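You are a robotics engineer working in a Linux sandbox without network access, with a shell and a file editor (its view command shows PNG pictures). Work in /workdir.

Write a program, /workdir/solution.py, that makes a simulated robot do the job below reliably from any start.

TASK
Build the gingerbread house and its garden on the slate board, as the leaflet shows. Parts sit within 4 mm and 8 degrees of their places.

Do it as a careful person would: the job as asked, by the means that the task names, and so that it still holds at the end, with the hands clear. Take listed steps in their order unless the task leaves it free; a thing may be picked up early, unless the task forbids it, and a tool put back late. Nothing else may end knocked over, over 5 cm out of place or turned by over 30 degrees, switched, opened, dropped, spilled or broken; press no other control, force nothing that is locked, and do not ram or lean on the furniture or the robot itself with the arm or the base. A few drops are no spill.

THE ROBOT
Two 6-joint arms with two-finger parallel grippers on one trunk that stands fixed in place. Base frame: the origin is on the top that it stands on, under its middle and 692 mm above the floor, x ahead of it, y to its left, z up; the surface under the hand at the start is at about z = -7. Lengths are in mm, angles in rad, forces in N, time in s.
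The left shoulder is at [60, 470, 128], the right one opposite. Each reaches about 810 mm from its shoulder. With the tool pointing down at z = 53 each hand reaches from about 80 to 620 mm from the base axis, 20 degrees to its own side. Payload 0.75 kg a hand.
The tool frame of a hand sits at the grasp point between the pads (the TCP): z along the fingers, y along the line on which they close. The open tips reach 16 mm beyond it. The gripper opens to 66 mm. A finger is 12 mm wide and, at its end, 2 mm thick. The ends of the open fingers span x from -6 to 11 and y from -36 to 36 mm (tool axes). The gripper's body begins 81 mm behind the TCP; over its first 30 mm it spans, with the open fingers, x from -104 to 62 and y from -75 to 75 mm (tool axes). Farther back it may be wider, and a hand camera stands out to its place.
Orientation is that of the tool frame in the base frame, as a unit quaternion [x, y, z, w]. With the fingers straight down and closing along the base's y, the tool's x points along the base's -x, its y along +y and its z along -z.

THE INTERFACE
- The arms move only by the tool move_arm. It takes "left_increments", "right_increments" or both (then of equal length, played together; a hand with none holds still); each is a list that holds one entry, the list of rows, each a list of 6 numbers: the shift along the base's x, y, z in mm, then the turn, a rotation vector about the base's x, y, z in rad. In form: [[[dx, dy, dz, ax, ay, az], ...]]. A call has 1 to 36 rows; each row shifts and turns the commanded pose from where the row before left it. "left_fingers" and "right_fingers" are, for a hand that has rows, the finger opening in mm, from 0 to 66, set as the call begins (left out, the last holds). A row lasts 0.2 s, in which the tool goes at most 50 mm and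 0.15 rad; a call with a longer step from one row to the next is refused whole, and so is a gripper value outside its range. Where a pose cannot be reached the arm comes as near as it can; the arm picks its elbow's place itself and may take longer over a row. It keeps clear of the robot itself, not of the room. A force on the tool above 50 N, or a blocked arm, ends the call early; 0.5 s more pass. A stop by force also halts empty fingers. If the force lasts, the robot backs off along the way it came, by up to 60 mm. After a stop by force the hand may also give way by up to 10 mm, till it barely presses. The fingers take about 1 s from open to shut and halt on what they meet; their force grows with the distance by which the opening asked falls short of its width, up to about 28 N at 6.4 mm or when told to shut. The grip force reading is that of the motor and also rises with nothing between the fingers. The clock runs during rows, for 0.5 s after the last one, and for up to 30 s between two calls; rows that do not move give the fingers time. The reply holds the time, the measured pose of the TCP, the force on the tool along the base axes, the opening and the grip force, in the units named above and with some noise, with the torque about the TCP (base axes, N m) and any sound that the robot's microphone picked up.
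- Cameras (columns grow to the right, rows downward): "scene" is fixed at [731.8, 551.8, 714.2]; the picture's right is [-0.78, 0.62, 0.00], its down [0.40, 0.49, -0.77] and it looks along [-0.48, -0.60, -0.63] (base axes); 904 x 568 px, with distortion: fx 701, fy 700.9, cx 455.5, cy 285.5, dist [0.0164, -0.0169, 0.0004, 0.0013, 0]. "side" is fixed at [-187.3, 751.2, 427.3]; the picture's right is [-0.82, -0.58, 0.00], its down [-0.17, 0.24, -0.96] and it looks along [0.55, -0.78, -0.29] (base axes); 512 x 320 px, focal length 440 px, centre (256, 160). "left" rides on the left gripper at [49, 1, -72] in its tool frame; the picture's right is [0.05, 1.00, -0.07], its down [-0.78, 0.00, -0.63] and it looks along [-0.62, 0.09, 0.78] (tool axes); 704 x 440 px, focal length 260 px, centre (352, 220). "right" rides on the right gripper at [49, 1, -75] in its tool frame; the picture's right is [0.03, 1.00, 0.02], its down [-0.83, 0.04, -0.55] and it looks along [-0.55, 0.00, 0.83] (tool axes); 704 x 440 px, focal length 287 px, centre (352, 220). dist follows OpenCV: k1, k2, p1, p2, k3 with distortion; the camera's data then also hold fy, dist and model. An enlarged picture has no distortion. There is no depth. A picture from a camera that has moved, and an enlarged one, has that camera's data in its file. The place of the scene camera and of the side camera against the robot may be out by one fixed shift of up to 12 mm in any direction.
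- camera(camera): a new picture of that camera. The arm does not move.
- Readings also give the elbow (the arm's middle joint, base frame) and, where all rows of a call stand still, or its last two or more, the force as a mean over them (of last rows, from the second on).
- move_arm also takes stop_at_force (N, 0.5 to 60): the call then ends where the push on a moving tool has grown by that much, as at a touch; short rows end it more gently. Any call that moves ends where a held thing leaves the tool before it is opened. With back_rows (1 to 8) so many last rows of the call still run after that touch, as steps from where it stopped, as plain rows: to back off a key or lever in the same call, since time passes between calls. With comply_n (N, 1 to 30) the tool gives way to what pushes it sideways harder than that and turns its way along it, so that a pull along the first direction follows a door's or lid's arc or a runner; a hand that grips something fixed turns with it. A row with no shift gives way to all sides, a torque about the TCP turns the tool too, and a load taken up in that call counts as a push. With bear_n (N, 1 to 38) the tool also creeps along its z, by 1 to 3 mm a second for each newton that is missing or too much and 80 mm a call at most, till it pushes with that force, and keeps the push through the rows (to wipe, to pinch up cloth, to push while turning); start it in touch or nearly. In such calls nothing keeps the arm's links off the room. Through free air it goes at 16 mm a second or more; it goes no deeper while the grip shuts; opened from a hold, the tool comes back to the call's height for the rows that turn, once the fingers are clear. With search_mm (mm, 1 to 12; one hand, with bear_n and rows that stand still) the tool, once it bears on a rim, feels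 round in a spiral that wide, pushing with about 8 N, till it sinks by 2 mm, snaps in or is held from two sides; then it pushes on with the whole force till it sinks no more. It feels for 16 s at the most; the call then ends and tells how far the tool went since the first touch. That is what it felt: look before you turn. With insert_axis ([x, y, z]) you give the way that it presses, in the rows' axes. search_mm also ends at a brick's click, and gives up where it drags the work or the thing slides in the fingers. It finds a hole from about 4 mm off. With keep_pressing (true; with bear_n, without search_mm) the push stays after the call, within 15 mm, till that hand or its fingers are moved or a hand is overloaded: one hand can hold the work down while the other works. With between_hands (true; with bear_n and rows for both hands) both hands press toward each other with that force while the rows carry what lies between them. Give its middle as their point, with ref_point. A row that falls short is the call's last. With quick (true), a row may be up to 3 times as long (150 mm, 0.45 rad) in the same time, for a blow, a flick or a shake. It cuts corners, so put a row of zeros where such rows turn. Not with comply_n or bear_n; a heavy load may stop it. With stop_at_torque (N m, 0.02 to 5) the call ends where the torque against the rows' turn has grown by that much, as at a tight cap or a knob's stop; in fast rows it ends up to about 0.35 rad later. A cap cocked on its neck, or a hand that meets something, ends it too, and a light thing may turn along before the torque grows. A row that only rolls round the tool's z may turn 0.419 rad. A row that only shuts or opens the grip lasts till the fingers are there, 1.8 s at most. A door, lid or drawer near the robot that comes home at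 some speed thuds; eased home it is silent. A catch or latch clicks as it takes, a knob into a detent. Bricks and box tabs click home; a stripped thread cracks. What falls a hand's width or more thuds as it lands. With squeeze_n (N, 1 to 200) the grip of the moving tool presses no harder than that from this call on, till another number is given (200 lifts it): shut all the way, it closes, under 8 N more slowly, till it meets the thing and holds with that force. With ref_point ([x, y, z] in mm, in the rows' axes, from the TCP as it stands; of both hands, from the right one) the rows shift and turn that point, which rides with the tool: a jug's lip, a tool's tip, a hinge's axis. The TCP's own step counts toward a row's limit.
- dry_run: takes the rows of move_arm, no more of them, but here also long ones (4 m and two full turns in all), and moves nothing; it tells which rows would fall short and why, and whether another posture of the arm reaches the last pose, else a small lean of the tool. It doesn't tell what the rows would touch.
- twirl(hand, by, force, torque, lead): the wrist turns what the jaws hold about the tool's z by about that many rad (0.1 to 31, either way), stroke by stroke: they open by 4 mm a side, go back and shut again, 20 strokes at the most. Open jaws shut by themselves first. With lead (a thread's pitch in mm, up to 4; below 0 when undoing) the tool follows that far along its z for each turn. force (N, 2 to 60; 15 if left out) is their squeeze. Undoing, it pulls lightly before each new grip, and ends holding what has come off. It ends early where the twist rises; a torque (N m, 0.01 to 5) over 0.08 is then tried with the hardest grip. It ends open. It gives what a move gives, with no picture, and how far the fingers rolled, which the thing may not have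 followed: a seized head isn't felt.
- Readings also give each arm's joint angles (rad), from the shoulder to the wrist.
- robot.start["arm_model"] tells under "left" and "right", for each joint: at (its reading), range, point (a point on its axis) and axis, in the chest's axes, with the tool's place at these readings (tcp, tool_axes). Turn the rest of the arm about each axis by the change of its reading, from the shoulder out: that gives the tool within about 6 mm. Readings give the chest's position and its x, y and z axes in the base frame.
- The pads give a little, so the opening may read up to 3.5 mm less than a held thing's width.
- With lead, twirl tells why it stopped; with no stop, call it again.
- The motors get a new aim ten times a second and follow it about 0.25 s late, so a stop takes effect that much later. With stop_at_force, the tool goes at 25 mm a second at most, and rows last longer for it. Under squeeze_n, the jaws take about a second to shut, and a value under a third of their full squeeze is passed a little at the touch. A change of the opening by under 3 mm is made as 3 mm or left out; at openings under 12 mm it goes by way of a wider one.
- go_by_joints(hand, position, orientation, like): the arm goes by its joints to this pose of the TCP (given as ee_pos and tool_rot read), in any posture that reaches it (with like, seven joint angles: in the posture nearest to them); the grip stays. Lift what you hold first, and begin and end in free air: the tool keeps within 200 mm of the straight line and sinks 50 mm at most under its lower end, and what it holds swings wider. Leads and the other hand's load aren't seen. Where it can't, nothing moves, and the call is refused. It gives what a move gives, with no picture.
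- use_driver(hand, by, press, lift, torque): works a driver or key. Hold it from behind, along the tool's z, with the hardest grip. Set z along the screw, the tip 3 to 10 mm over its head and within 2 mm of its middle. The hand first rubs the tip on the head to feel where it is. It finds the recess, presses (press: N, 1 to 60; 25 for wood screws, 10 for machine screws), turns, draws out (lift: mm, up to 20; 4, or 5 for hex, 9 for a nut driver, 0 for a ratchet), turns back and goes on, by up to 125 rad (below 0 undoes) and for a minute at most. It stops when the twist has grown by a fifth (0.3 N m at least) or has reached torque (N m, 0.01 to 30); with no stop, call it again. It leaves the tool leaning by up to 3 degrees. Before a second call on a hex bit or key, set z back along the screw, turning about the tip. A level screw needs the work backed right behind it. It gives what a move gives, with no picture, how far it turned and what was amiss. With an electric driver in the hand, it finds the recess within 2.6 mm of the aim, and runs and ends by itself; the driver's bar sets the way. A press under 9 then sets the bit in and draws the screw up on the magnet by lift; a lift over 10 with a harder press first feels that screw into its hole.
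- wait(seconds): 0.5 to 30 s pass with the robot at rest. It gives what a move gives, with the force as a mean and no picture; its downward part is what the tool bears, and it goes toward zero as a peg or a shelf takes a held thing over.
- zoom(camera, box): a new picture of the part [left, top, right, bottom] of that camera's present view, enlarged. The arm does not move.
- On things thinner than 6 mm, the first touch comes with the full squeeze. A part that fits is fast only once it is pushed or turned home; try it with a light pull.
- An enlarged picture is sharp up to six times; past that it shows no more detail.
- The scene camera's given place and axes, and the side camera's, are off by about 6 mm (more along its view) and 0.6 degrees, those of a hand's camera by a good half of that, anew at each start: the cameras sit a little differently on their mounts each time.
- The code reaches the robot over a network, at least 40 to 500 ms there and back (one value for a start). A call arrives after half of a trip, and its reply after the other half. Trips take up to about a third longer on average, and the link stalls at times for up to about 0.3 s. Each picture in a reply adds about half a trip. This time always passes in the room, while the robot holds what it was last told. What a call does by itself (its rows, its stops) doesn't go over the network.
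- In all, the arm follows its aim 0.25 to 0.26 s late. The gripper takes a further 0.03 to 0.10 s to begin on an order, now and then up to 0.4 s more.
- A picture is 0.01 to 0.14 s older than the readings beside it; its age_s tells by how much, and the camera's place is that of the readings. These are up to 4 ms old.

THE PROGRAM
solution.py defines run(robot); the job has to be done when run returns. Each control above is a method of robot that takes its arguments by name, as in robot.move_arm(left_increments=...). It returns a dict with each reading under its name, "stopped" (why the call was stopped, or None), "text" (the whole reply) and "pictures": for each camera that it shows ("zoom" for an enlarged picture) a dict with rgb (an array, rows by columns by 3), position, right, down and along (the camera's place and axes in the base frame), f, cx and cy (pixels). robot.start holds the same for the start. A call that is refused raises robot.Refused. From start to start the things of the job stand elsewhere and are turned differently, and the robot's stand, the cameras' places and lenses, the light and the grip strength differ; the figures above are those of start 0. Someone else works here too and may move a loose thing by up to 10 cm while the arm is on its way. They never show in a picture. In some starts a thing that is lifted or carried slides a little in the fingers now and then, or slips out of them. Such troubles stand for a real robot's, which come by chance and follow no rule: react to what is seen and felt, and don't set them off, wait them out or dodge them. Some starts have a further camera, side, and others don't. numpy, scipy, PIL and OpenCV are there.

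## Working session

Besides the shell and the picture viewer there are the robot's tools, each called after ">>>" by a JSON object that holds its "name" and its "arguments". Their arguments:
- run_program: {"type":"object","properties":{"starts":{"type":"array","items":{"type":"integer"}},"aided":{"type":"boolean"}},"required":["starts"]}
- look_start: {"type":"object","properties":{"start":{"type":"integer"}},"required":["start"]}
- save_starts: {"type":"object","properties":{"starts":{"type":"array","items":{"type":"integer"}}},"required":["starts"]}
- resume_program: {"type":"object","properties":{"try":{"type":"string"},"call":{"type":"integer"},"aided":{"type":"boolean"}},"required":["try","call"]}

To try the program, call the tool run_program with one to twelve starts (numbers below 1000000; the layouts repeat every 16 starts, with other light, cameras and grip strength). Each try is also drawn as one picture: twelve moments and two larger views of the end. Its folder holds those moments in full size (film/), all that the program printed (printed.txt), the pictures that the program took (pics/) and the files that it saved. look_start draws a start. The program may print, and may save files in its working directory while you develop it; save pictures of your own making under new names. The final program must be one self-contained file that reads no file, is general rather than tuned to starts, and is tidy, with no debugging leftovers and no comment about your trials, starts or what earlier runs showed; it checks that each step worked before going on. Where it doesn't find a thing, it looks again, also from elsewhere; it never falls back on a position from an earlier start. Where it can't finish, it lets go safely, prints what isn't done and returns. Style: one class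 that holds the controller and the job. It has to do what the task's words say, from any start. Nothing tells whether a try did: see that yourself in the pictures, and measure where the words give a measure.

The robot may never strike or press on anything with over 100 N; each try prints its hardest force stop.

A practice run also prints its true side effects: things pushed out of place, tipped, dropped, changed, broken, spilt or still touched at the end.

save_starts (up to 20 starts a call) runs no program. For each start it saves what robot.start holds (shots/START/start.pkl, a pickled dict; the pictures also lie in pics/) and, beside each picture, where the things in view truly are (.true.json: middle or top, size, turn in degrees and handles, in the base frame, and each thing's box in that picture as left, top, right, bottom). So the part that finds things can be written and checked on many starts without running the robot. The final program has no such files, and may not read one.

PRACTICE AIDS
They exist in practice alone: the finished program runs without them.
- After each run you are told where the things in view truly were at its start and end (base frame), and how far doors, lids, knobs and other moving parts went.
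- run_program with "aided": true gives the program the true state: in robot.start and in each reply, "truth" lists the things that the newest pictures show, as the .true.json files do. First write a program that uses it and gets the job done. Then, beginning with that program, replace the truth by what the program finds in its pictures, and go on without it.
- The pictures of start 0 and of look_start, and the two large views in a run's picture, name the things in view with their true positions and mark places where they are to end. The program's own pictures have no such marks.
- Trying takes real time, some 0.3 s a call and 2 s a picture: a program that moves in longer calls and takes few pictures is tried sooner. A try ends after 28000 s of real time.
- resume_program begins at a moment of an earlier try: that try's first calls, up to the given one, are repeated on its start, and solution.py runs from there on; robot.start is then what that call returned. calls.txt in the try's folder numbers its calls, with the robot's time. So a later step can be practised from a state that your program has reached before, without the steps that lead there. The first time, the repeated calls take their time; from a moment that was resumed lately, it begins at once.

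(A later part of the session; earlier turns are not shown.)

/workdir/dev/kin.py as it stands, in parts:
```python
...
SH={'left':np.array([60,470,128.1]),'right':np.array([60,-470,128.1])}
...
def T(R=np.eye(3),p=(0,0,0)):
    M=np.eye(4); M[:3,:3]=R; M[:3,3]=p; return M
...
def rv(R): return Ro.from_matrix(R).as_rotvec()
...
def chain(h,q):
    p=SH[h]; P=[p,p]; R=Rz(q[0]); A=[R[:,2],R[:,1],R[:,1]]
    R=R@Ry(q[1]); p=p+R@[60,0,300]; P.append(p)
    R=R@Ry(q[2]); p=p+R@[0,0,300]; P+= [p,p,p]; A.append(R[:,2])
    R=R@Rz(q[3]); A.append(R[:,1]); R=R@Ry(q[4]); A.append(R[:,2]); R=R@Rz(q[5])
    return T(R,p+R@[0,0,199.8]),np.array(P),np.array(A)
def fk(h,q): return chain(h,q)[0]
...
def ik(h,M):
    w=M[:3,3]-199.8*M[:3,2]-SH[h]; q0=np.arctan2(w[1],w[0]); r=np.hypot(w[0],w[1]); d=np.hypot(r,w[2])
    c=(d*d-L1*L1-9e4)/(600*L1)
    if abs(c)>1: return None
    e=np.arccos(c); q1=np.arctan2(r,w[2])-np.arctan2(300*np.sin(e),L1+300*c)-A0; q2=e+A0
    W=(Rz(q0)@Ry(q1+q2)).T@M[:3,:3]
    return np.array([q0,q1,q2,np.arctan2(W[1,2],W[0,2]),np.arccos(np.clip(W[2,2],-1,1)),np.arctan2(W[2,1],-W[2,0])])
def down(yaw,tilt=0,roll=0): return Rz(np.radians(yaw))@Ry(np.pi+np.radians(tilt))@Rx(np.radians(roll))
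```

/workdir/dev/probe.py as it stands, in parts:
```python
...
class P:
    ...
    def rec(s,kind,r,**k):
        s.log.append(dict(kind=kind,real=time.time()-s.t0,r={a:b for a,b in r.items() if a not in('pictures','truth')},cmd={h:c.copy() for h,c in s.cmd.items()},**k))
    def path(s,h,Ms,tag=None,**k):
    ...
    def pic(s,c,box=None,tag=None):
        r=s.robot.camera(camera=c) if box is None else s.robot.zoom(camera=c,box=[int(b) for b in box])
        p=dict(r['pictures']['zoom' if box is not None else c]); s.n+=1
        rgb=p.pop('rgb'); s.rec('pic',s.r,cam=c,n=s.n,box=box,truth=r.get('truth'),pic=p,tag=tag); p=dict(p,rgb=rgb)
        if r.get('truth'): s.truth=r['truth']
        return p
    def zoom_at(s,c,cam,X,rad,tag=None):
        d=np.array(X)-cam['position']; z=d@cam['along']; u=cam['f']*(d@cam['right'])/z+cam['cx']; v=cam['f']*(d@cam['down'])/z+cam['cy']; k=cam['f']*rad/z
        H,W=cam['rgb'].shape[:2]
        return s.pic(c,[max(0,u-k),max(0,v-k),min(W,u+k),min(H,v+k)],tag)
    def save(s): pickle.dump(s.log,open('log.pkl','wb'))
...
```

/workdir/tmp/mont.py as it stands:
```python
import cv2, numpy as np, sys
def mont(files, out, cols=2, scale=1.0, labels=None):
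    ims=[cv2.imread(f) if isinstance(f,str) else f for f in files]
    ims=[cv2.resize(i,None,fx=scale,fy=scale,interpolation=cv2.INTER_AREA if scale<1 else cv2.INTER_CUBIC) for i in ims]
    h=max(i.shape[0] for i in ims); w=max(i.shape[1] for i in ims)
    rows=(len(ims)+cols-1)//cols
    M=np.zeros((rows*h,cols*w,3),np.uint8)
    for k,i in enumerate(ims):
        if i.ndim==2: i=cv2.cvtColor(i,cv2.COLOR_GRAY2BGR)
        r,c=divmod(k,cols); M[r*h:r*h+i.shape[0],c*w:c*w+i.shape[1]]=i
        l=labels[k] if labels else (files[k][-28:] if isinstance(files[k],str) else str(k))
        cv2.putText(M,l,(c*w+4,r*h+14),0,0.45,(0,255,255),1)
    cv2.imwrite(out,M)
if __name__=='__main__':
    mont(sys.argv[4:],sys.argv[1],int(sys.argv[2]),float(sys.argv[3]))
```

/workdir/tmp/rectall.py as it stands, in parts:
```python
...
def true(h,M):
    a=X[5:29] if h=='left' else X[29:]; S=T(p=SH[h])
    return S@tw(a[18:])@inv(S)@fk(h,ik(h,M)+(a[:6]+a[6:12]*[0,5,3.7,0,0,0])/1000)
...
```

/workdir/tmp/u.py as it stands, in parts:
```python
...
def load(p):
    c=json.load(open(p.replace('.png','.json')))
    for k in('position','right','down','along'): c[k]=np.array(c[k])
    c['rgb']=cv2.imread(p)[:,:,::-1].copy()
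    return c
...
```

View /workdir/tmp/a.png

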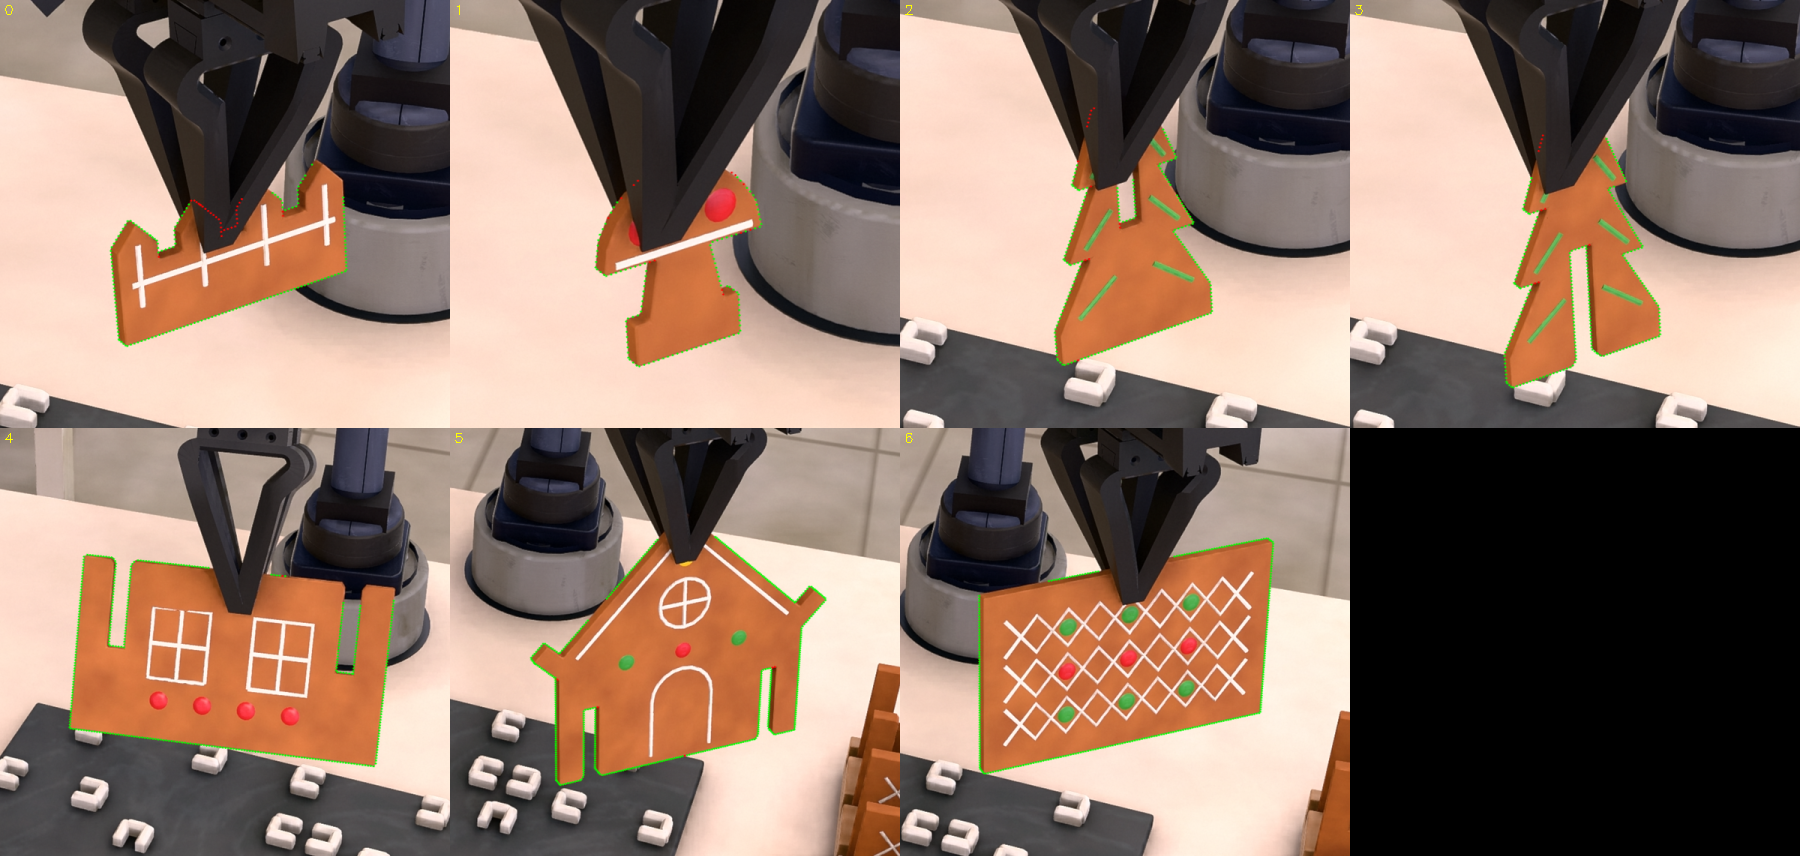

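View /workdir/tmp/b.png

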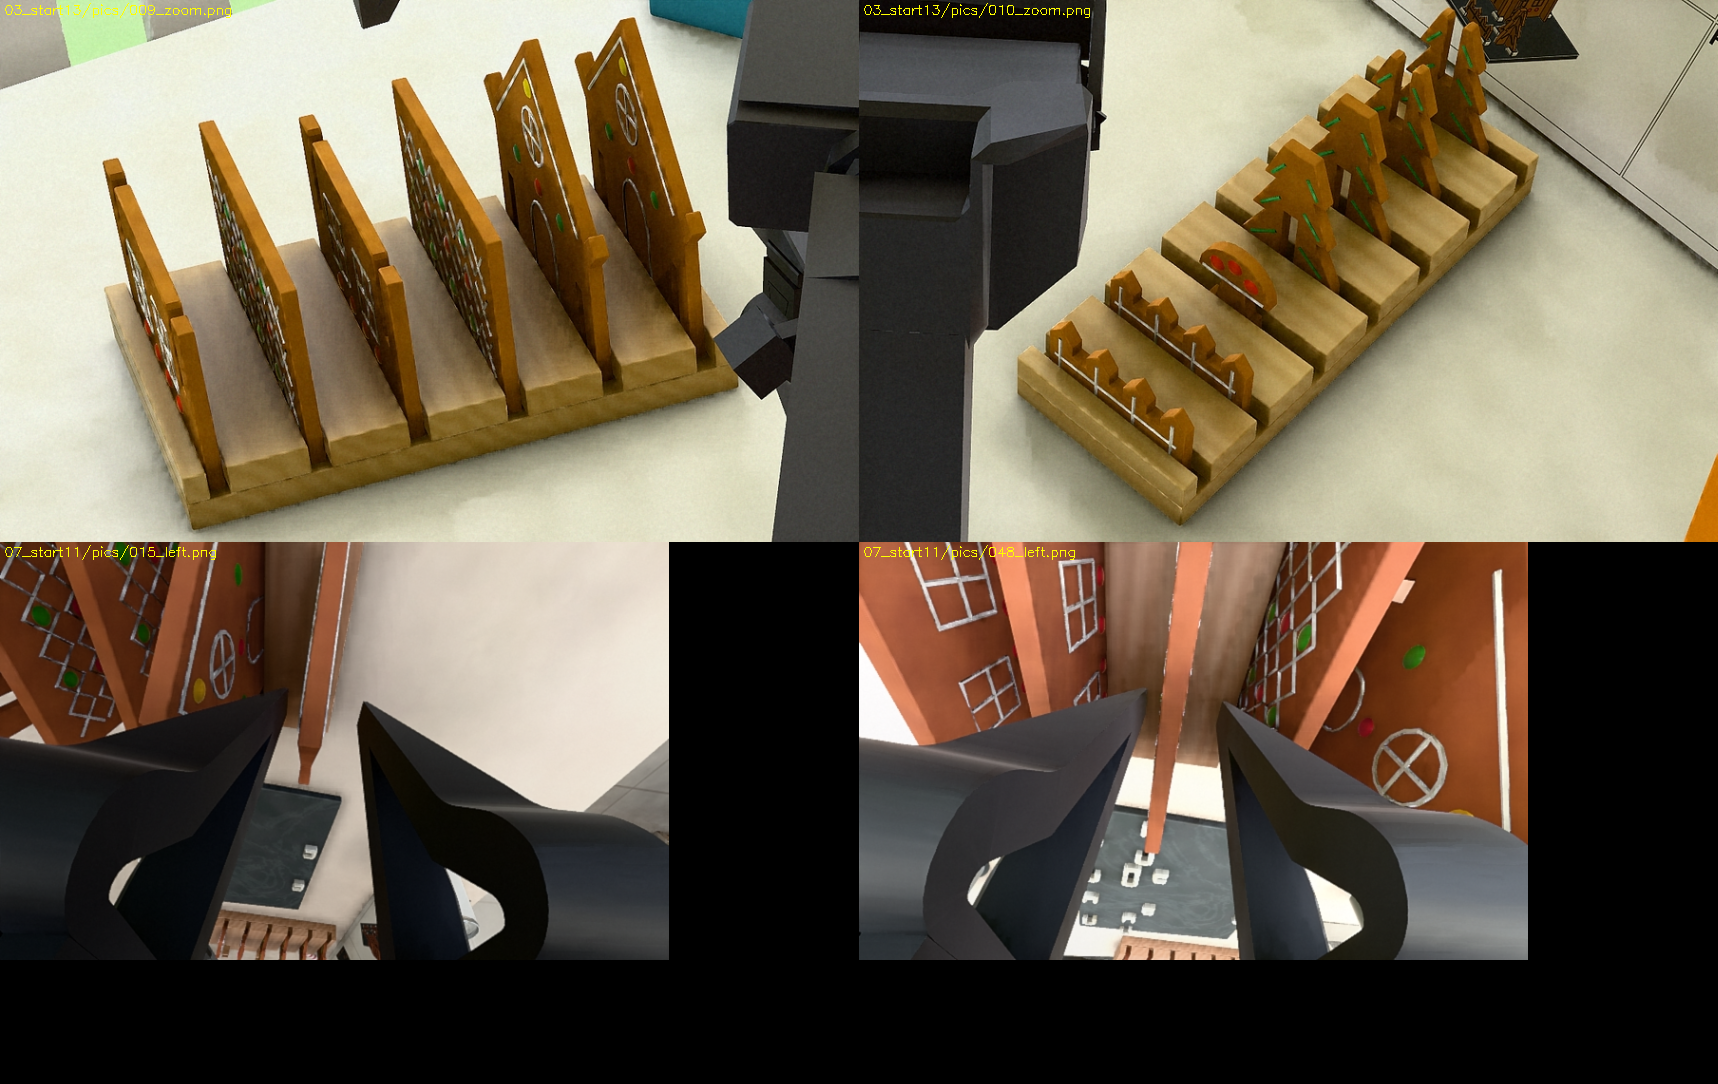

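```bash
cd /workdir
python3 tmp/mont.py tmp/a.png 4 0.5 $(for i in $(seq 0 15); do echo shots/$i/pics/000_scene.png; done); python3 - <<'E'
import pickle,json,numpy as np
for i in range(20):
    s=pickle.load(open(f'/workdir/shots/{i}/start.pkl','rb'))
    th={}
    for c in s['pictures']:
        for t in json.load(open(f'/workdir/shots/{i}/pics/000_{c}.true.json'))['things']: th[t['name']]=t
    b=th['slate board']
    print(i,np.round(s['left_ee_pos']),np.round(s['right_ee_pos']),[(c[:2],round(p['f']),'D' if 'dist' in p else '') for c,p in s['pictures'].items()],np.round(s['pictures']['scene']['position']),b['centre'],b['yaw'],b['size'][:2])
print({k:v for k,v in s['pictures']['scene'].items() if k!='rgb'}); print({k:v for k,v in s['pictures']['left'].items() if k!='rgb'}); print(s['arm_model']['left']); print(s.keys())
E
```

```text
0 [332. 123. 202.] [ 353. -225.  248.] [('sc', 701, 'D'), ('ri', 287, ''), ('le', 260, ''), ('si', 440, '')] [732. 552. 714.] [302.0, -55.0, 2.0] -90.0 [289.0, 241.0]
1 [391. 358. 240.] [289. -29. 202.] [('sc', 742, 'D'), ('ri', 268, ''), ('le', 263, ''), ('si', 440, '')] [-188.  768.  790.] [323.0, 74.0, 3.0] -96.0 [313.0, 261.0]
2 [350.  58. 202.] [ 336. -250.  274.] [('sc', 538, 'D'), ('ri', 265, ''), ('le', 281, ''), ('si', 329, '')] [647. 268. 928.] [335.0, -97.0, 2.0] 159.0 [294.0, 245.0]
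3 [368. 199. 210.] [ 335. -116.  237.] [('sc', 779, 'D'), ('ri', 303, ''), ('le', 260, ''), ('si', 440, '')] [-379.  529.  662.] [233.0, -8.0, 9.0] 91.0 [294.0, 245.0]
4 [277. 222. 299.] [289. -28. 227.] [('sc', 781, 'D'), ('ri', 321, ''), ('le', 278, ''), ('si', 440, '')] [ 986. -419. 1124.] [245.0, 96.0, 1.0] 98.0 [310.0, 258.0]
5 [351.  48. 205.] [ 366. -204.  206.] [('sc', 740, 'D'), ('ri', 278, ''), ('le', 304, ''), ('si', 440, '')] [ 123. -648.  954.] [301.0, -78.0, 4.0] -73.0 [292.0, 243.0]
6 [369. 198. 201.] [ 339. -103.  223.] [('sc', 771, 'D'), ('ri', 278, ''), ('le', 301, ''), ('si', 440, '')] [ 615.  744. 1062.] [233.0, 16.0, -1.0] -87.0 [282.0, 235.0]
7 [386. 161. 207.] [ 268. -112.  207.] [('sc', 771, 'D'), ('ri', 311, ''), ('le', 259, ''), ('si', 436, '')] [-268. 1190. 1169.] [298.0, -59.0, 5.0] 175.0 [286.0, 238.0]
8 [330. 258. 245.] [348. -70. 202.] [('sc', 779, 'D'), ('ri', 264, ''), ('le', 273, ''), ('si', 440, '')] [ 892.  643. 1228.] [431.0, 82.0, 1.0] -94.0 [307.0, 256.0]
9 [333. 121. 252.] [ 322. -148.  202.] [('sc', 748, 'D'), ('ri', 324, ''), ('le', 276, ''), ('si', 440, '')] [-178. -671. 1243.] [256.0, -51.0, 1.0] 162.0 [303.0, 252.0]
10 [321. 151. 232.] [277. -87. 201.] [('sc', 699, 'D'), ('ri', 307, ''), ('le', 258, ''), ('si', 440, '')] [-177. -674.  956.] [335.0, -4.0, 0.0] -174.0 [311.0, 259.0]
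11 [347.  74. 209.] [ 356. -219.  212.] [('sc', 756, 'D'), ('ri', 320, ''), ('le', 275, ''), ('si', 440, '')] [996.  66. 717.] [279.0, -49.0, 9.0] -100.0 [293.0, 244.0]
12 [311. 280. 322.] [289. -21. 201.] [('sc', 512, 'D'), ('ri', 293, ''), ('le', 275, ''), ('si', 440, '')] [-127. -371.  914.] [204.0, 60.0, 1.0] 178.0 [280.0, 234.0]
13 [333. 254. 268.] [340. -99. 229.] [('sc', 701, 'D'), ('ri', 291, ''), ('le', 305, ''), ('si', 440, '')] [ -51. -675.  815.] [221.0, 67.0, 1.0] -173.0 [302.0, 252.0]
14 [351. 360. 251.] [353. -29. 201.] [('sc', 509, 'D'), ('ri', 263, ''), ('le', 271, ''), ('si', 440, '')] [ 318. -578.  876.] [249.0, 94.0, 2.0] -111.0 [305.0, 254.0]
15 [352. 227. 231.] [352. -37. 200.] [('sc', 779, 'D'), ('ri', 302, ''), ('le', 298, ''), ('si', 412, '')] [-841. 1049. 1170.] [318.0, 67.0, 0.0] -6.0 [307.0, 256.0]
16 [339. 105. 201.] [ 308. -176.  267.] [('sc', 779, 'D'), ('ri', 310, ''), ('le', 300, ''), ('si', 403, '')] [1404. -336. 1365.] [302.0, -55.0, 2.0] -90.0 [289.0, 241.0]
17 [426. 307. 204.] [289. -24. 234.] [('sc', 748, 'D'), ('ri', 284, ''), ('le', 325, ''), ('si', 397, '')] [-733.  894. 1410.] [323.0, 74.0, 3.0] -96.0 [313.0, 261.0]
18 [352.  40. 202.] [ 309. -283.  296.] [('sc', 717, 'D'), ('ri', 267, ''), ('le', 311, ''), ('si', 423, '')] [1030.  139.  652.] [335.0, -97.0, 2.0] 159.0 [294.0, 245.0]
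19 [326. 140. 210.] [ 319. -154.  211.] [('sc', 756, 'D'), ('ri', 302, ''), ('le', 276, ''), ('si', 440, '')] [1108. -209. 1082.] [233.0, -8.0, 9.0] 91.0 [294.0, 245.0]
{'position': array([1108.4, -208.6, 1082.4]), 'right': array([0.2099, 0.9777, 0.    ]), 'down': array([ 0.7277, -0.1563, -0.6679]), 'along': array([-0.653 ,  0.1402, -0.7442]), 'f': 755.9, 'cx': 455.5, 'cy': 283.9, 'fy': 754.6, 'dist': array([-0.0526,  0.0199,  0.0012, -0.0006,  0.    ]), 'model': 'radial', 'age_s': 0.042}
{'position': array([272.9, 136.1, 280.2]), 'right': array([-0.1254,  0.9896, -0.0715]), 'down': array([0.8386, 0.1443, 0.5252]), 'along': array([ 0.5301,  0.006 , -0.8479]), 'f': 276.1, 'cx': 352.0, 'cy': 220.0, 'age_s': 0.049}
{'at': [0.89291, 0.2323, 0.0, 1.32558, 0.0007, 1.59733, 0.89274], 'range': [[-3.05433, 3.05433], [-1.81514, 1.22173], [0.0, 0.0], [0.03491, 3.10669], [-3.05433, 3.05433], [-1.8326, 2.19911], [-3.05433, 3.05433]], 'point': [[60.0, 470.0, -48.0], [60.0, 470.0, 0.0], [60.0, 470.0, 0.0], [139.7, 371.1, 278.3], [265.1, 215.3, 280.9], [327.8, 137.4, 282.2], [326.8, 138.5, 177.4]], 'axis': [[0.0, 0.0, -1.0], [0.7789, 0.6272, 0.0], [0.0, 0.0, 0.0], [0.7789, 0.6272, 0.0], [-0.6272, 0.7788, -0.013], [0.7789, 0.6272, -0.0007], [0.0091, -0.0102, 0.9999]], 'slides': [False, False, False, False, False, False, False], 'tcp': [326.1, 139.5, 82.4], 'tool_axes': [[-1.0, -0.0007, 0.0083], [-0.0006, 0.9999, 0.0102], [-0.0083, 0.0102, -0.9999]]}
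dict_keys(['stopped', 'text', 't', 'left_ee_pos', 'left_tool_rot', 'left_ft_force', 'left_wrist_torque', 'left_finger_gap', 'left_grip_force', 'left_joint angles', 'left_elbow', 'right_ee_pos', 'right_tool_rot', 'right_ft_force', 'right_wrist_torque', 'right_finger_gap', 'right_grip_force', 'right_joint angles', 'right_elbow', 'chest position', 'chest axes', 'pictures', 'arm_model'])
```

View /workdir/tmp/a.png

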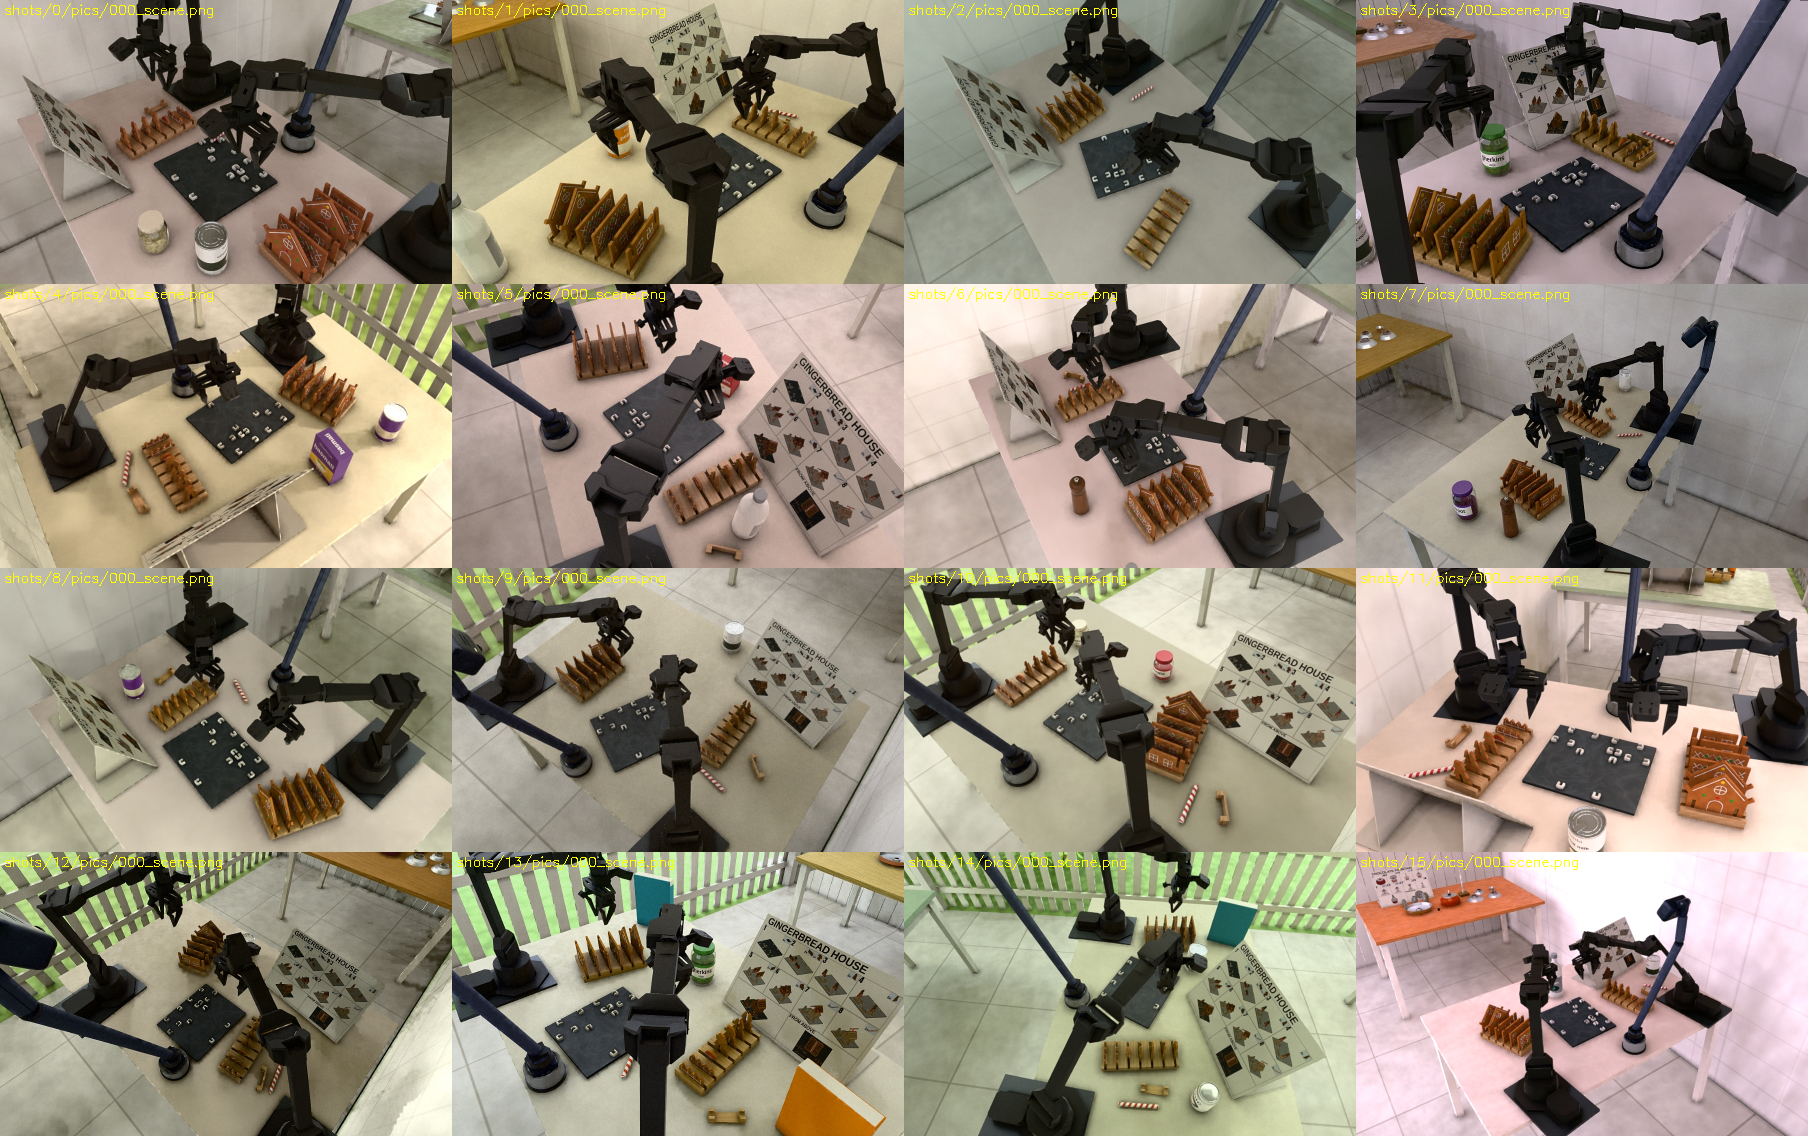

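```bash
cd /workdir && cat > solution.py <<'E'
import sys; sys.path.insert(0,'/workdir/dev')
from probe import *
ST=[(310,210,310,-90,15,0),(320,220,320,-150,30,-15),(300,350,320,-85,42,10),(270,200,310,-20,42,0),(190,210,310,-10,8,-12),(130,250,320,-65,25,15)]
def both(p,Ms):
    a={h:ik(h,p.cmd[h]) for h in SH}; b={h:ik(h,Ms[h]) for h in SH}; n=1
    while True:
        P={h:[fk(h,a[h]+(b[h]-a[h])*i/n) for i in range(n+1)] for h in SH}
        R={h:[np.r_[B[:3,3]-A[:3,3],rv(B[:3,:3]@A[:3,:3].T)] for A,B in zip(P[h],P[h][1:])]+[np.zeros(6)] for h in SH}
        if all(np.linalg.norm(r[:3])<45 and np.linalg.norm(r[3:])<.148 for h in SH for r in R[h]): break
        n+=1
    p.cmd=dict(Ms); p.r=p.robot.move_arm(**{h+'_increments':[np.array(R[h]).tolist()] for h in SH}); p.rec('move',p.r,tag=None)
    if p.r['stopped'] or max(np.linalg.norm(p.r[h+'_ee_pos']-Ms[h][:3,3]) for h in SH)>25: print(p.r['text'])
def run(robot):
    p=P(robot)
    for h in SH: p.cmd[h][:3,:3]=down(0)
    th={}
    try:
        both(p,{h:T(down(0),[300,(1 if h=='left' else -1)*200,310]) for h in SH})
        for x,y,z,a,t,r in ST:
            both(p,{h:T(down(a*s,t,r*s),[x,y*s,z]) for h,s in(('left',1),('right',-1))})
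            for h in SH:
                c=p.pic(h,tag='survey'); th.update({t['name']:t for t in p.truth})
                ps=[t['centre'] for t in p.truth if t['name'].startswith('ginger') and (t['centre'][1]>0)==(h=='left')]
                if len(ps)>3:
                    try: p.zoom_at(h,c,np.mean(ps,0),150,tag='rack')
                    except robot.Refused: pass
        c=p.pic('scene',tag='scene'); p.pic('scene',[0,0,904,568],tag='scenefull')
    finally: p.save()
E
cp solution.py dev/probe_survey.py; python3 - <<'E'
import sys; sys.path.insert(0,'/workdir/dev')
from probe_survey import *
for x,y,z,a,t,r in ST:
    q=ik('left',T(down(a,t,r),[x,y,z])); M,P,A=chain('left',q); print(q.round(2),P[2].round(),P[3].round(),(M@[49,0,-73,1]).round(),(M@[-108,0,-100,1]).round())
E
```

```text
[-0.89  0.18  1.08  0.19  2.08  0.75] [131. 381. 412.] [310. 158. 503.] [310. 238. 393.   1.] [310.  80. 379.   1.]
[-1.03 -0.2   1.59  0.5   1.46  1.67] [ 60. 470. 434.] [211. 217. 487.] [317. 240. 406.   1.] [184. 172. 350.   1.]
[-0.71  0.07  1.35  0.48  2.34  0.93] [122. 416. 423.] [346. 222. 466.] [314. 339. 406.   1.] [330. 206. 321.   1.]
[-0.75  0.39  0.92 -0.44  2.47 -0.66] [184. 353. 382.] [396. 154. 458.] [282. 196. 397.   1.] [408. 150. 312.   1.]
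[-1.12 -0.04  1.36  0.01  2.07 -0.92] [ 82. 426. 430.] [210. 164. 504.] [149. 202. 388.   1.] [305. 169. 392.   1.]
[-1.06 -0.14  1.5  -0.29  2.21 -0.11] [ 69. 455. 434.] [211. 198. 495.] [141. 271. 405.   1.] [212. 135. 362.   1.]
```

>>> {"name": "run_program", "arguments": {"starts": [96,101], "aided": true}}

```text
start 96: the program ran to its end; ended at 18 s after 33 calls; force stops 0; side effects: none; picture: runs/008_start96/film.png
truly, at the start (base frame, mm): slate board middle [302.0, -55.0, 2.0], turned -90.0 degrees; gingerbread side wall middle [154.0, 290.0, 45.0], turned 91.0 degrees; gingerbread side wall middle [278.0, 291.0, 45.0], turned -89.0 degrees; gingerbread gable middle [237.0, 291.0, 71.0], turned 91.0 degrees; gingerbread gable middle [361.0, 292.0, 71.0], turned 91.0 degrees; gingerbread lower tree half middle [415.0, -312.0, 47.0], turned 96.0 degrees; gingerbread lower tree half middle [454.0, -309.0, 47.0], turned -84.0 degrees; gingerbread upper tree half middle [339.0, -320.0, 47.0], turned 96.0 degrees; gingerbread upper tree half middle [377.0, -316.0, 47.0], turned -84.0 degrees; gingerbread fence middle [223.0, -331.0, 26.0], turned 96.0 degrees; gingerbread fence middle [262.0, -327.0, 26.0], turned 96.0 degrees; gingerbread toadstool middle [300.0, -324.0, 29.0], turned 96.0 degrees; gingerbread roof panel middle [195.0, 290.0, 49.0], turned 91.0 degrees; gingerbread roof panel middle [319.0, 292.0, 49.0], turned -89.0 degrees; candy stick middle [177.0, -188.0, 8.0], turned -159.0 degrees; coconut milk tin middle [478.0, 174.0, 43.0], turned -137.0 degrees
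truly, at the end (base frame, mm): slate board middle [302.0, -55.0, 2.0], turned -90.0 degrees; gingerbread side wall middle [154.0, 290.0, 45.0], turned 91.0 degrees; gingerbread side wall middle [278.0, 291.0, 45.0], turned -89.0 degrees; gingerbread gable middle [237.0, 291.0, 71.0], turned 91.0 degrees; gingerbread gable middle [361.0, 292.0, 71.0], turned 91.0 degrees; gingerbread lower tree half middle [415.0, -312.0, 47.0], turned 96.0 degrees; gingerbread lower tree half middle [454.0, -309.0, 47.0], turned -84.0 degrees; gingerbread upper tree half middle [339.0, -320.0, 47.0], turned 96.0 degrees; gingerbread upper tree half middle [377.0, -316.0, 47.0], turned -84.0 degrees; gingerbread fence middle [223.0, -331.0, 26.0], turned 96.0 degrees; gingerbread fence middle [262.0, -327.0, 26.0], turned 96.0 degrees; gingerbread toadstool middle [300.0, -324.0, 29.0], turned 96.0 degrees; gingerbread roof panel middle [195.0, 290.0, 49.0], turned 91.0 degrees; gingerbread roof panel middle [319.0, 292.0, 49.0], turned -89.0 degrees; candy stick middle [177.0, -188.0, 8.0], turned -159.0 degrees; wide biscuit rack middle [257.0, 291.0, 6.0], turned -89.0 degrees
eft hand out of reach, approached as far as the arm can: row 1 (row 1: joint 5 at its end (1 is at the shoulder); short by 8.0 mm and 0.052 rad)
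right_ee_pos: [307.0, -323.1, 307.9]
right_tool_rot: [-0.671, 0.677, -0.181, -0.242]
right_ft_force: [-7.8, -8.9, -7.8]
right_wrist_torque: [0.0, -0.06, 0.02]
right_finger_gap: 65.9
right_grip_force: 0.1
right_joint angles: [0.78, 0.051, 0.0, 1.365, -0.44, 2.192, -0.956]
right_elbow: [113.1, -416.8, 424.9]
right hand out of reach, approached as far as the arm can: row 1 (row 1: joint 5 at its end (1 is at the shoulder); short by 8.0 mm and 0.052 rad)
left joints allow a turn about the tool's z of: [2.094, -4.014]
right joints allow a turn about the tool's z of: [4.014, -2.094]
chest position: [0.0, -0.0, 128.0]
chest axes: [[1.0, 0.0, 0.0], [0.0, 1.0, 0.0], [0.0, 0.0, 1.0]]
t: 14.5
left_ee_pos: [229.8, 327.3, 309.1]
left_tool_rot: [0.559, 0.737, 0.379, -0.043]
left_ft_force: [4.4, -8.4, 6.2]
left_wrist_torque: [0.14, 0.21, 0.1]
left_finger_gap: 65.9
left_grip_force: 0.0
left_joint angles: [1.216, -0.255, 0.0, 1.768, -0.677, 2.075, -0.283]
left_elbow: [54.0, 487.0, 433.0]
right_ee_pos: [227.3, -326.9, 306.8]
right_tool_rot: [-0.556, 0.739, -0.377, -0.045]
right_ft_force: [4.2, 9.2, 6.0]
right_wrist_torque: [-0.1, 0.2, -0.18]
right_finger_gap: 65.9
right_grip_force: 0.0
right_joint angles: [1.22, -0.255, 0.0, 1.773, -0.667, 2.079, -0.267]
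right_elbow: [54.2, -487.0, 433.1]
left joints allow a turn about the tool's z of: [2.793, -3.316]
right joints allow a turn about the tool's z of: [3.316, -2.793]
chest position: [0.0, -0.0, 128.0]
chest axes: [[1.0, 0.0, 0.0], [0.0, 1.0, 0.0], [0.0, 0.0, 1.0]]
t: 17.3
left_ee_pos: [168.3, 370.0, 320.7]
left_tool_rot: [0.873, 0.466, 0.142, -0.027]
left_ft_force: [-0.1, -4.6, 3.0]
left_wrist_torque: [0.23, 0.07, 0.13]
left_finger_gap: 65.9
left_grip_force: 0.1
left_joint angles: [1.131, -0.637, 0.0, 1.841, -0.309, 1.988, -1.148]
left_elbow: [4.7, 587.9, 405.1]
right_ee_pos: [167.0, -369.0, 318.9]
right_tool_rot: [0.872, -0.468, 0.142, 0.028]
right_ft_force: [0.0, 4.6, 2.3]
right_wrist_torque: [-0.24, 0.09, -0.11]
right_finger_gap: 65.9
right_grip_force: 0.0
right_joint angles: [1.143, -0.634, 0.0, 1.847, -0.309, 1.99, -1.133]
right_elbow: [6.0, -587.7, 404.9]
left joints allow a turn about the tool's z of: [1.92, -4.189]
right joints allow a turn about the tool's z of: [4.189, -1.92]
chest position: [0.0, -0.0, 128.0]
chest axes: [[1.0, 0.0, 0.0], [0.0, 1.0, 0.0], [0.0, 0.0, 1.0]]

start 101: the program ran to its end; ended at 21 s after 33 calls; force stops 0; side effects: none; picture: runs/008_start101/film.png
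truly, at the start (base frame, mm): slate board middle [301.0, -78.0, 4.0], turned -73.0 degrees; gingerbread side wall middle [129.0, 252.0, 48.0], turned 80.0 degrees; gingerbread side wall middle [170.0, 245.0, 48.0], turned 80.0 degrees; gingerbread gable middle [294.0, 223.0, 74.0], turned 80.0 degrees; gingerbread gable middle [335.0, 216.0, 74.0], turned 80.0 degrees; gingerbread lower tree half middle [350.0, -330.0, 50.0], turned 95.0 degrees; gingerbread lower tree half middle [466.0, -319.0, 50.0], turned -85.0 degrees; gingerbread upper tree half middle [428.0, -323.0, 50.0], turned 95.0 degrees; gingerbread upper tree half middle [389.0, -326.0, 50.0], turned -85.0 degrees; gingerbread fence middle [234.0, -340.0, 28.0], turned 95.0 degrees; gingerbread fence middle [273.0, -337.0, 28.0], turned 95.0 degrees; gingerbread toadstool middle [311.0, -316.0, 32.0], turned 95.0 degrees; gingerbread roof panel middle [211.0, 238.0, 52.0], turned 80.0 degrees; gingerbread roof panel middle [252.0, 231.0, 52.0], turned 80.0 degrees; candy stick middle [127.0, -272.0, 1.0], turned -8.0 degrees; rooibos box middle [539.0, -30.0, 50.0], turned 121.0 degrees
truly, at the end (base frame, mm): slate board middle [301.0, -78.0, 4.0], turned -73.0 degrees; gingerbread side wall middle [129.0, 252.0, 48.0], turned 80.0 degrees; gingerbread side wall middle [170.0, 245.0, 48.0], turned 80.0 degrees; gingerbread gable middle [294.0, 223.0, 74.0], turned 80.0 degrees; gingerbread gable middle [335.0, 216.0, 74.0], turned 80.0 degrees; gingerbread lower tree half middle [350.0, -330.0, 50.0], turned 95.0 degrees; gingerbread lower tree half middle [466.0, -319.0, 50.0], turned -85.0 degrees; gingerbread upper tree half middle [428.0, -323.0, 50.0], turned 95.0 degrees; gingerbread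 upper tree half middle [389.0, -326.0, 50.0], turned -85.0 degrees; gingerbread fence middle [234.0, -340.0, 28.0], turned 95.0 degrees; gingerbread fence middle [273.0, -337.0, 28.0], turned 95.0 degrees; gingerbread toadstool middle [311.0, -316.0, 32.0], turned 95.0 degrees; gingerbread roof panel middle [211.0, 238.0, 52.0], turned 80.0 degrees; gingerbread roof panel middle [252.0, 231.0, 52.0], turned 80.0 degrees; candy stick middle [127.0, -272.0, 1.0], turned -8.0 degrees; hob cream bottle middle [381.0, -458.0, 110.0], turned 82.0 degrees
ut of reach, approached as far as the arm can: row 1 (row 1: joint 5 at its end (1 is at the shoulder); short by 14.0 mm and 0.105 rad)
right_ee_pos: [306.9, -323.9, 307.1]
right_tool_rot: [-0.668, 0.682, -0.177, -0.241]
right_ft_force: [-6.5, -7.4, -6.5]
right_wrist_torque: [0.0, -0.08, 0.04]
right_finger_gap: 66.1
right_grip_force: 0.1
right_joint angles: [0.773, 0.051, 0.0, 1.367, -0.431, 2.192, -0.948]
right_elbow: [113.0, -418.2, 424.9]
right hand out of reach, approached as far as the arm can: row 1 (row 1: joint 5 at its end (1 is at the shoulder); short by 8.0 mm and 0.052 rad)
left joints allow a turn about the tool's z of: [1.92, -4.014]
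right joints allow a turn about the tool's z of: [4.014, -2.094]
chest position: [-0.1, 0.0, 128.0]
chest axes: [[1.0, 0.0, 0.0], [0.0, 1.0, 0.0], [0.0, 0.0, 1.0]]
t: 16.5
left_ee_pos: [230.4, 334.1, 312.4]
left_tool_rot: [0.574, 0.719, 0.387, -0.056]
left_ft_force: [3.9, -9.0, 5.4]
left_wrist_torque: [0.23, 0.24, 0.21]
left_finger_gap: 66.1
left_grip_force: 0.1
left_joint angles: [1.211, -0.267, 0.0, 1.777, -0.698, 2.089, -0.351]
left_elbow: [52.1, 490.0, 433.0]
right_ee_pos: [227.1, -329.2, 304.3]
right_tool_rot: [-0.553, 0.741, -0.378, -0.046]
right_ft_force: [2.9, 7.5, 4.7]
right_wrist_torque: [-0.14, 0.18, -0.12]
right_finger_gap: 66.1
right_grip_force: 0.0
right_joint angles: [1.215, -0.258, 0.0, 1.787, -0.663, 2.073, -0.257]
right_elbow: [52.9, -488.1, 433.0]
left joints allow a turn about the tool's z of: [2.618, -3.316]
right joints allow a turn about the tool's z of: [3.316, -2.793]
chest position: [-0.1, 0.0, 128.0]
chest axes: [[1.0, 0.0, 0.0], [0.0, 1.0, 0.0], [0.0, 0.0, 1.0]]
t: 19.7
left_ee_pos: [170.2, 376.7, 321.7]
left_tool_rot: [0.884, 0.441, 0.151, -0.033]
left_ft_force: [-1.1, -1.4, -2.4]
left_wrist_torque: [0.26, 0.08, 0.15]
left_finger_gap: 66.1
left_grip_force: 0.1
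left_joint angles: [1.126, -0.649, 0.0, 1.848, -0.333, 1.995, -1.222]
left_elbow: [1.9, 591.0, 402.8]
right_ee_pos: [167.2, -371.5, 315.6]
right_tool_rot: [0.869, -0.473, 0.142, 0.036]
right_ft_force: [1.0, 2.3, -3.8]
right_wrist_torque: [-0.05, -0.05, -0.05]
right_finger_gap: 66.1
right_grip_force: 0.0
right_joint angles: [1.133, -0.635, 0.0, 1.859, -0.307, 1.99, -1.129]
right_elbow: [5.1, -588.1, 405.0]
left joints allow a turn about the tool's z of: [1.745, -4.189]
right joints allow a turn about the tool's z of: [4.189, -1.92]
chest position: [-0.1, 0.0, 128.0]
chest axes: [[1.0, 0.0, 0.0], [0.0, 1.0, 0.0], [0.0, 0.0, 1.0]]
```

```bash
cd /workdir && python3 - <<'E'
s=open('solution.py').read()
import re
s=re.sub(r"ST=.*\n","ST=[(190,220,320,100,28,0),(280,240,320,55,25,10),(190,210,310,-10,8,-12),(310,210,310,-90,12,0),(330,210,320,-150,25,-15),(310,330,320,-185,38,0)]\n",s,1)
s=s.replace("print(p.r['text'])","print('short')")
open('solution.py','w').write(s)
E
cp solution.py dev/probe_survey.py; python3 - <<'E'
import sys; sys.path.insert(0,'/workdir/dev')
from probe_survey import *
for x,y,z,a,t,r in ST:
    q=ik('left',T(down(a,t,r),[x,y,z])); M,P,A=chain('left',q); print(q.round(2),P[2].round(),P[3].round(),(M@[49,0,-73,1]).round(),(M@[-108,0,-100,1]).round())
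E
```

```text
[-0.95 -0.51  1.82 -0.21  1.39 -2.7 ] [  4. 547. 419.] [174. 312. 496.] [192. 211. 407.   1.] [165. 360. 358.   1.]
[-0.54 -0.25  1.6  -0.44  1.62 -1.6 ] [ 47. 478. 434.] [299. 328. 498.] [262. 236. 406.   1.] [346. 364. 364.   1.]
[-1.12 -0.04  1.36  0.01  2.07 -0.92] [ 82. 426. 430.] [210. 164. 504.] [149. 202. 388.   1.] [305. 169. 392.   1.]
[-0.88  0.15  1.11  0.15  2.03  0.75] [127. 389. 415.] [310. 168. 505.] [310. 243. 392.   1.] [310.  84. 385.   1.]
[-0.98 -0.15  1.51  0.4   1.47  1.72] [ 69. 457. 434.] [234. 214. 495.] [333. 234. 405.   1.] [197. 163. 362.   1.]
[-0.79 -0.57  1.92  0.43  1.28  2.42] [-18. 549. 413.] [187. 341. 477.] [304. 331. 408.   1.] [164. 343. 332.   1.]<stdin>:3: DeprecationWarning: 'count' is passed as positional argument
```

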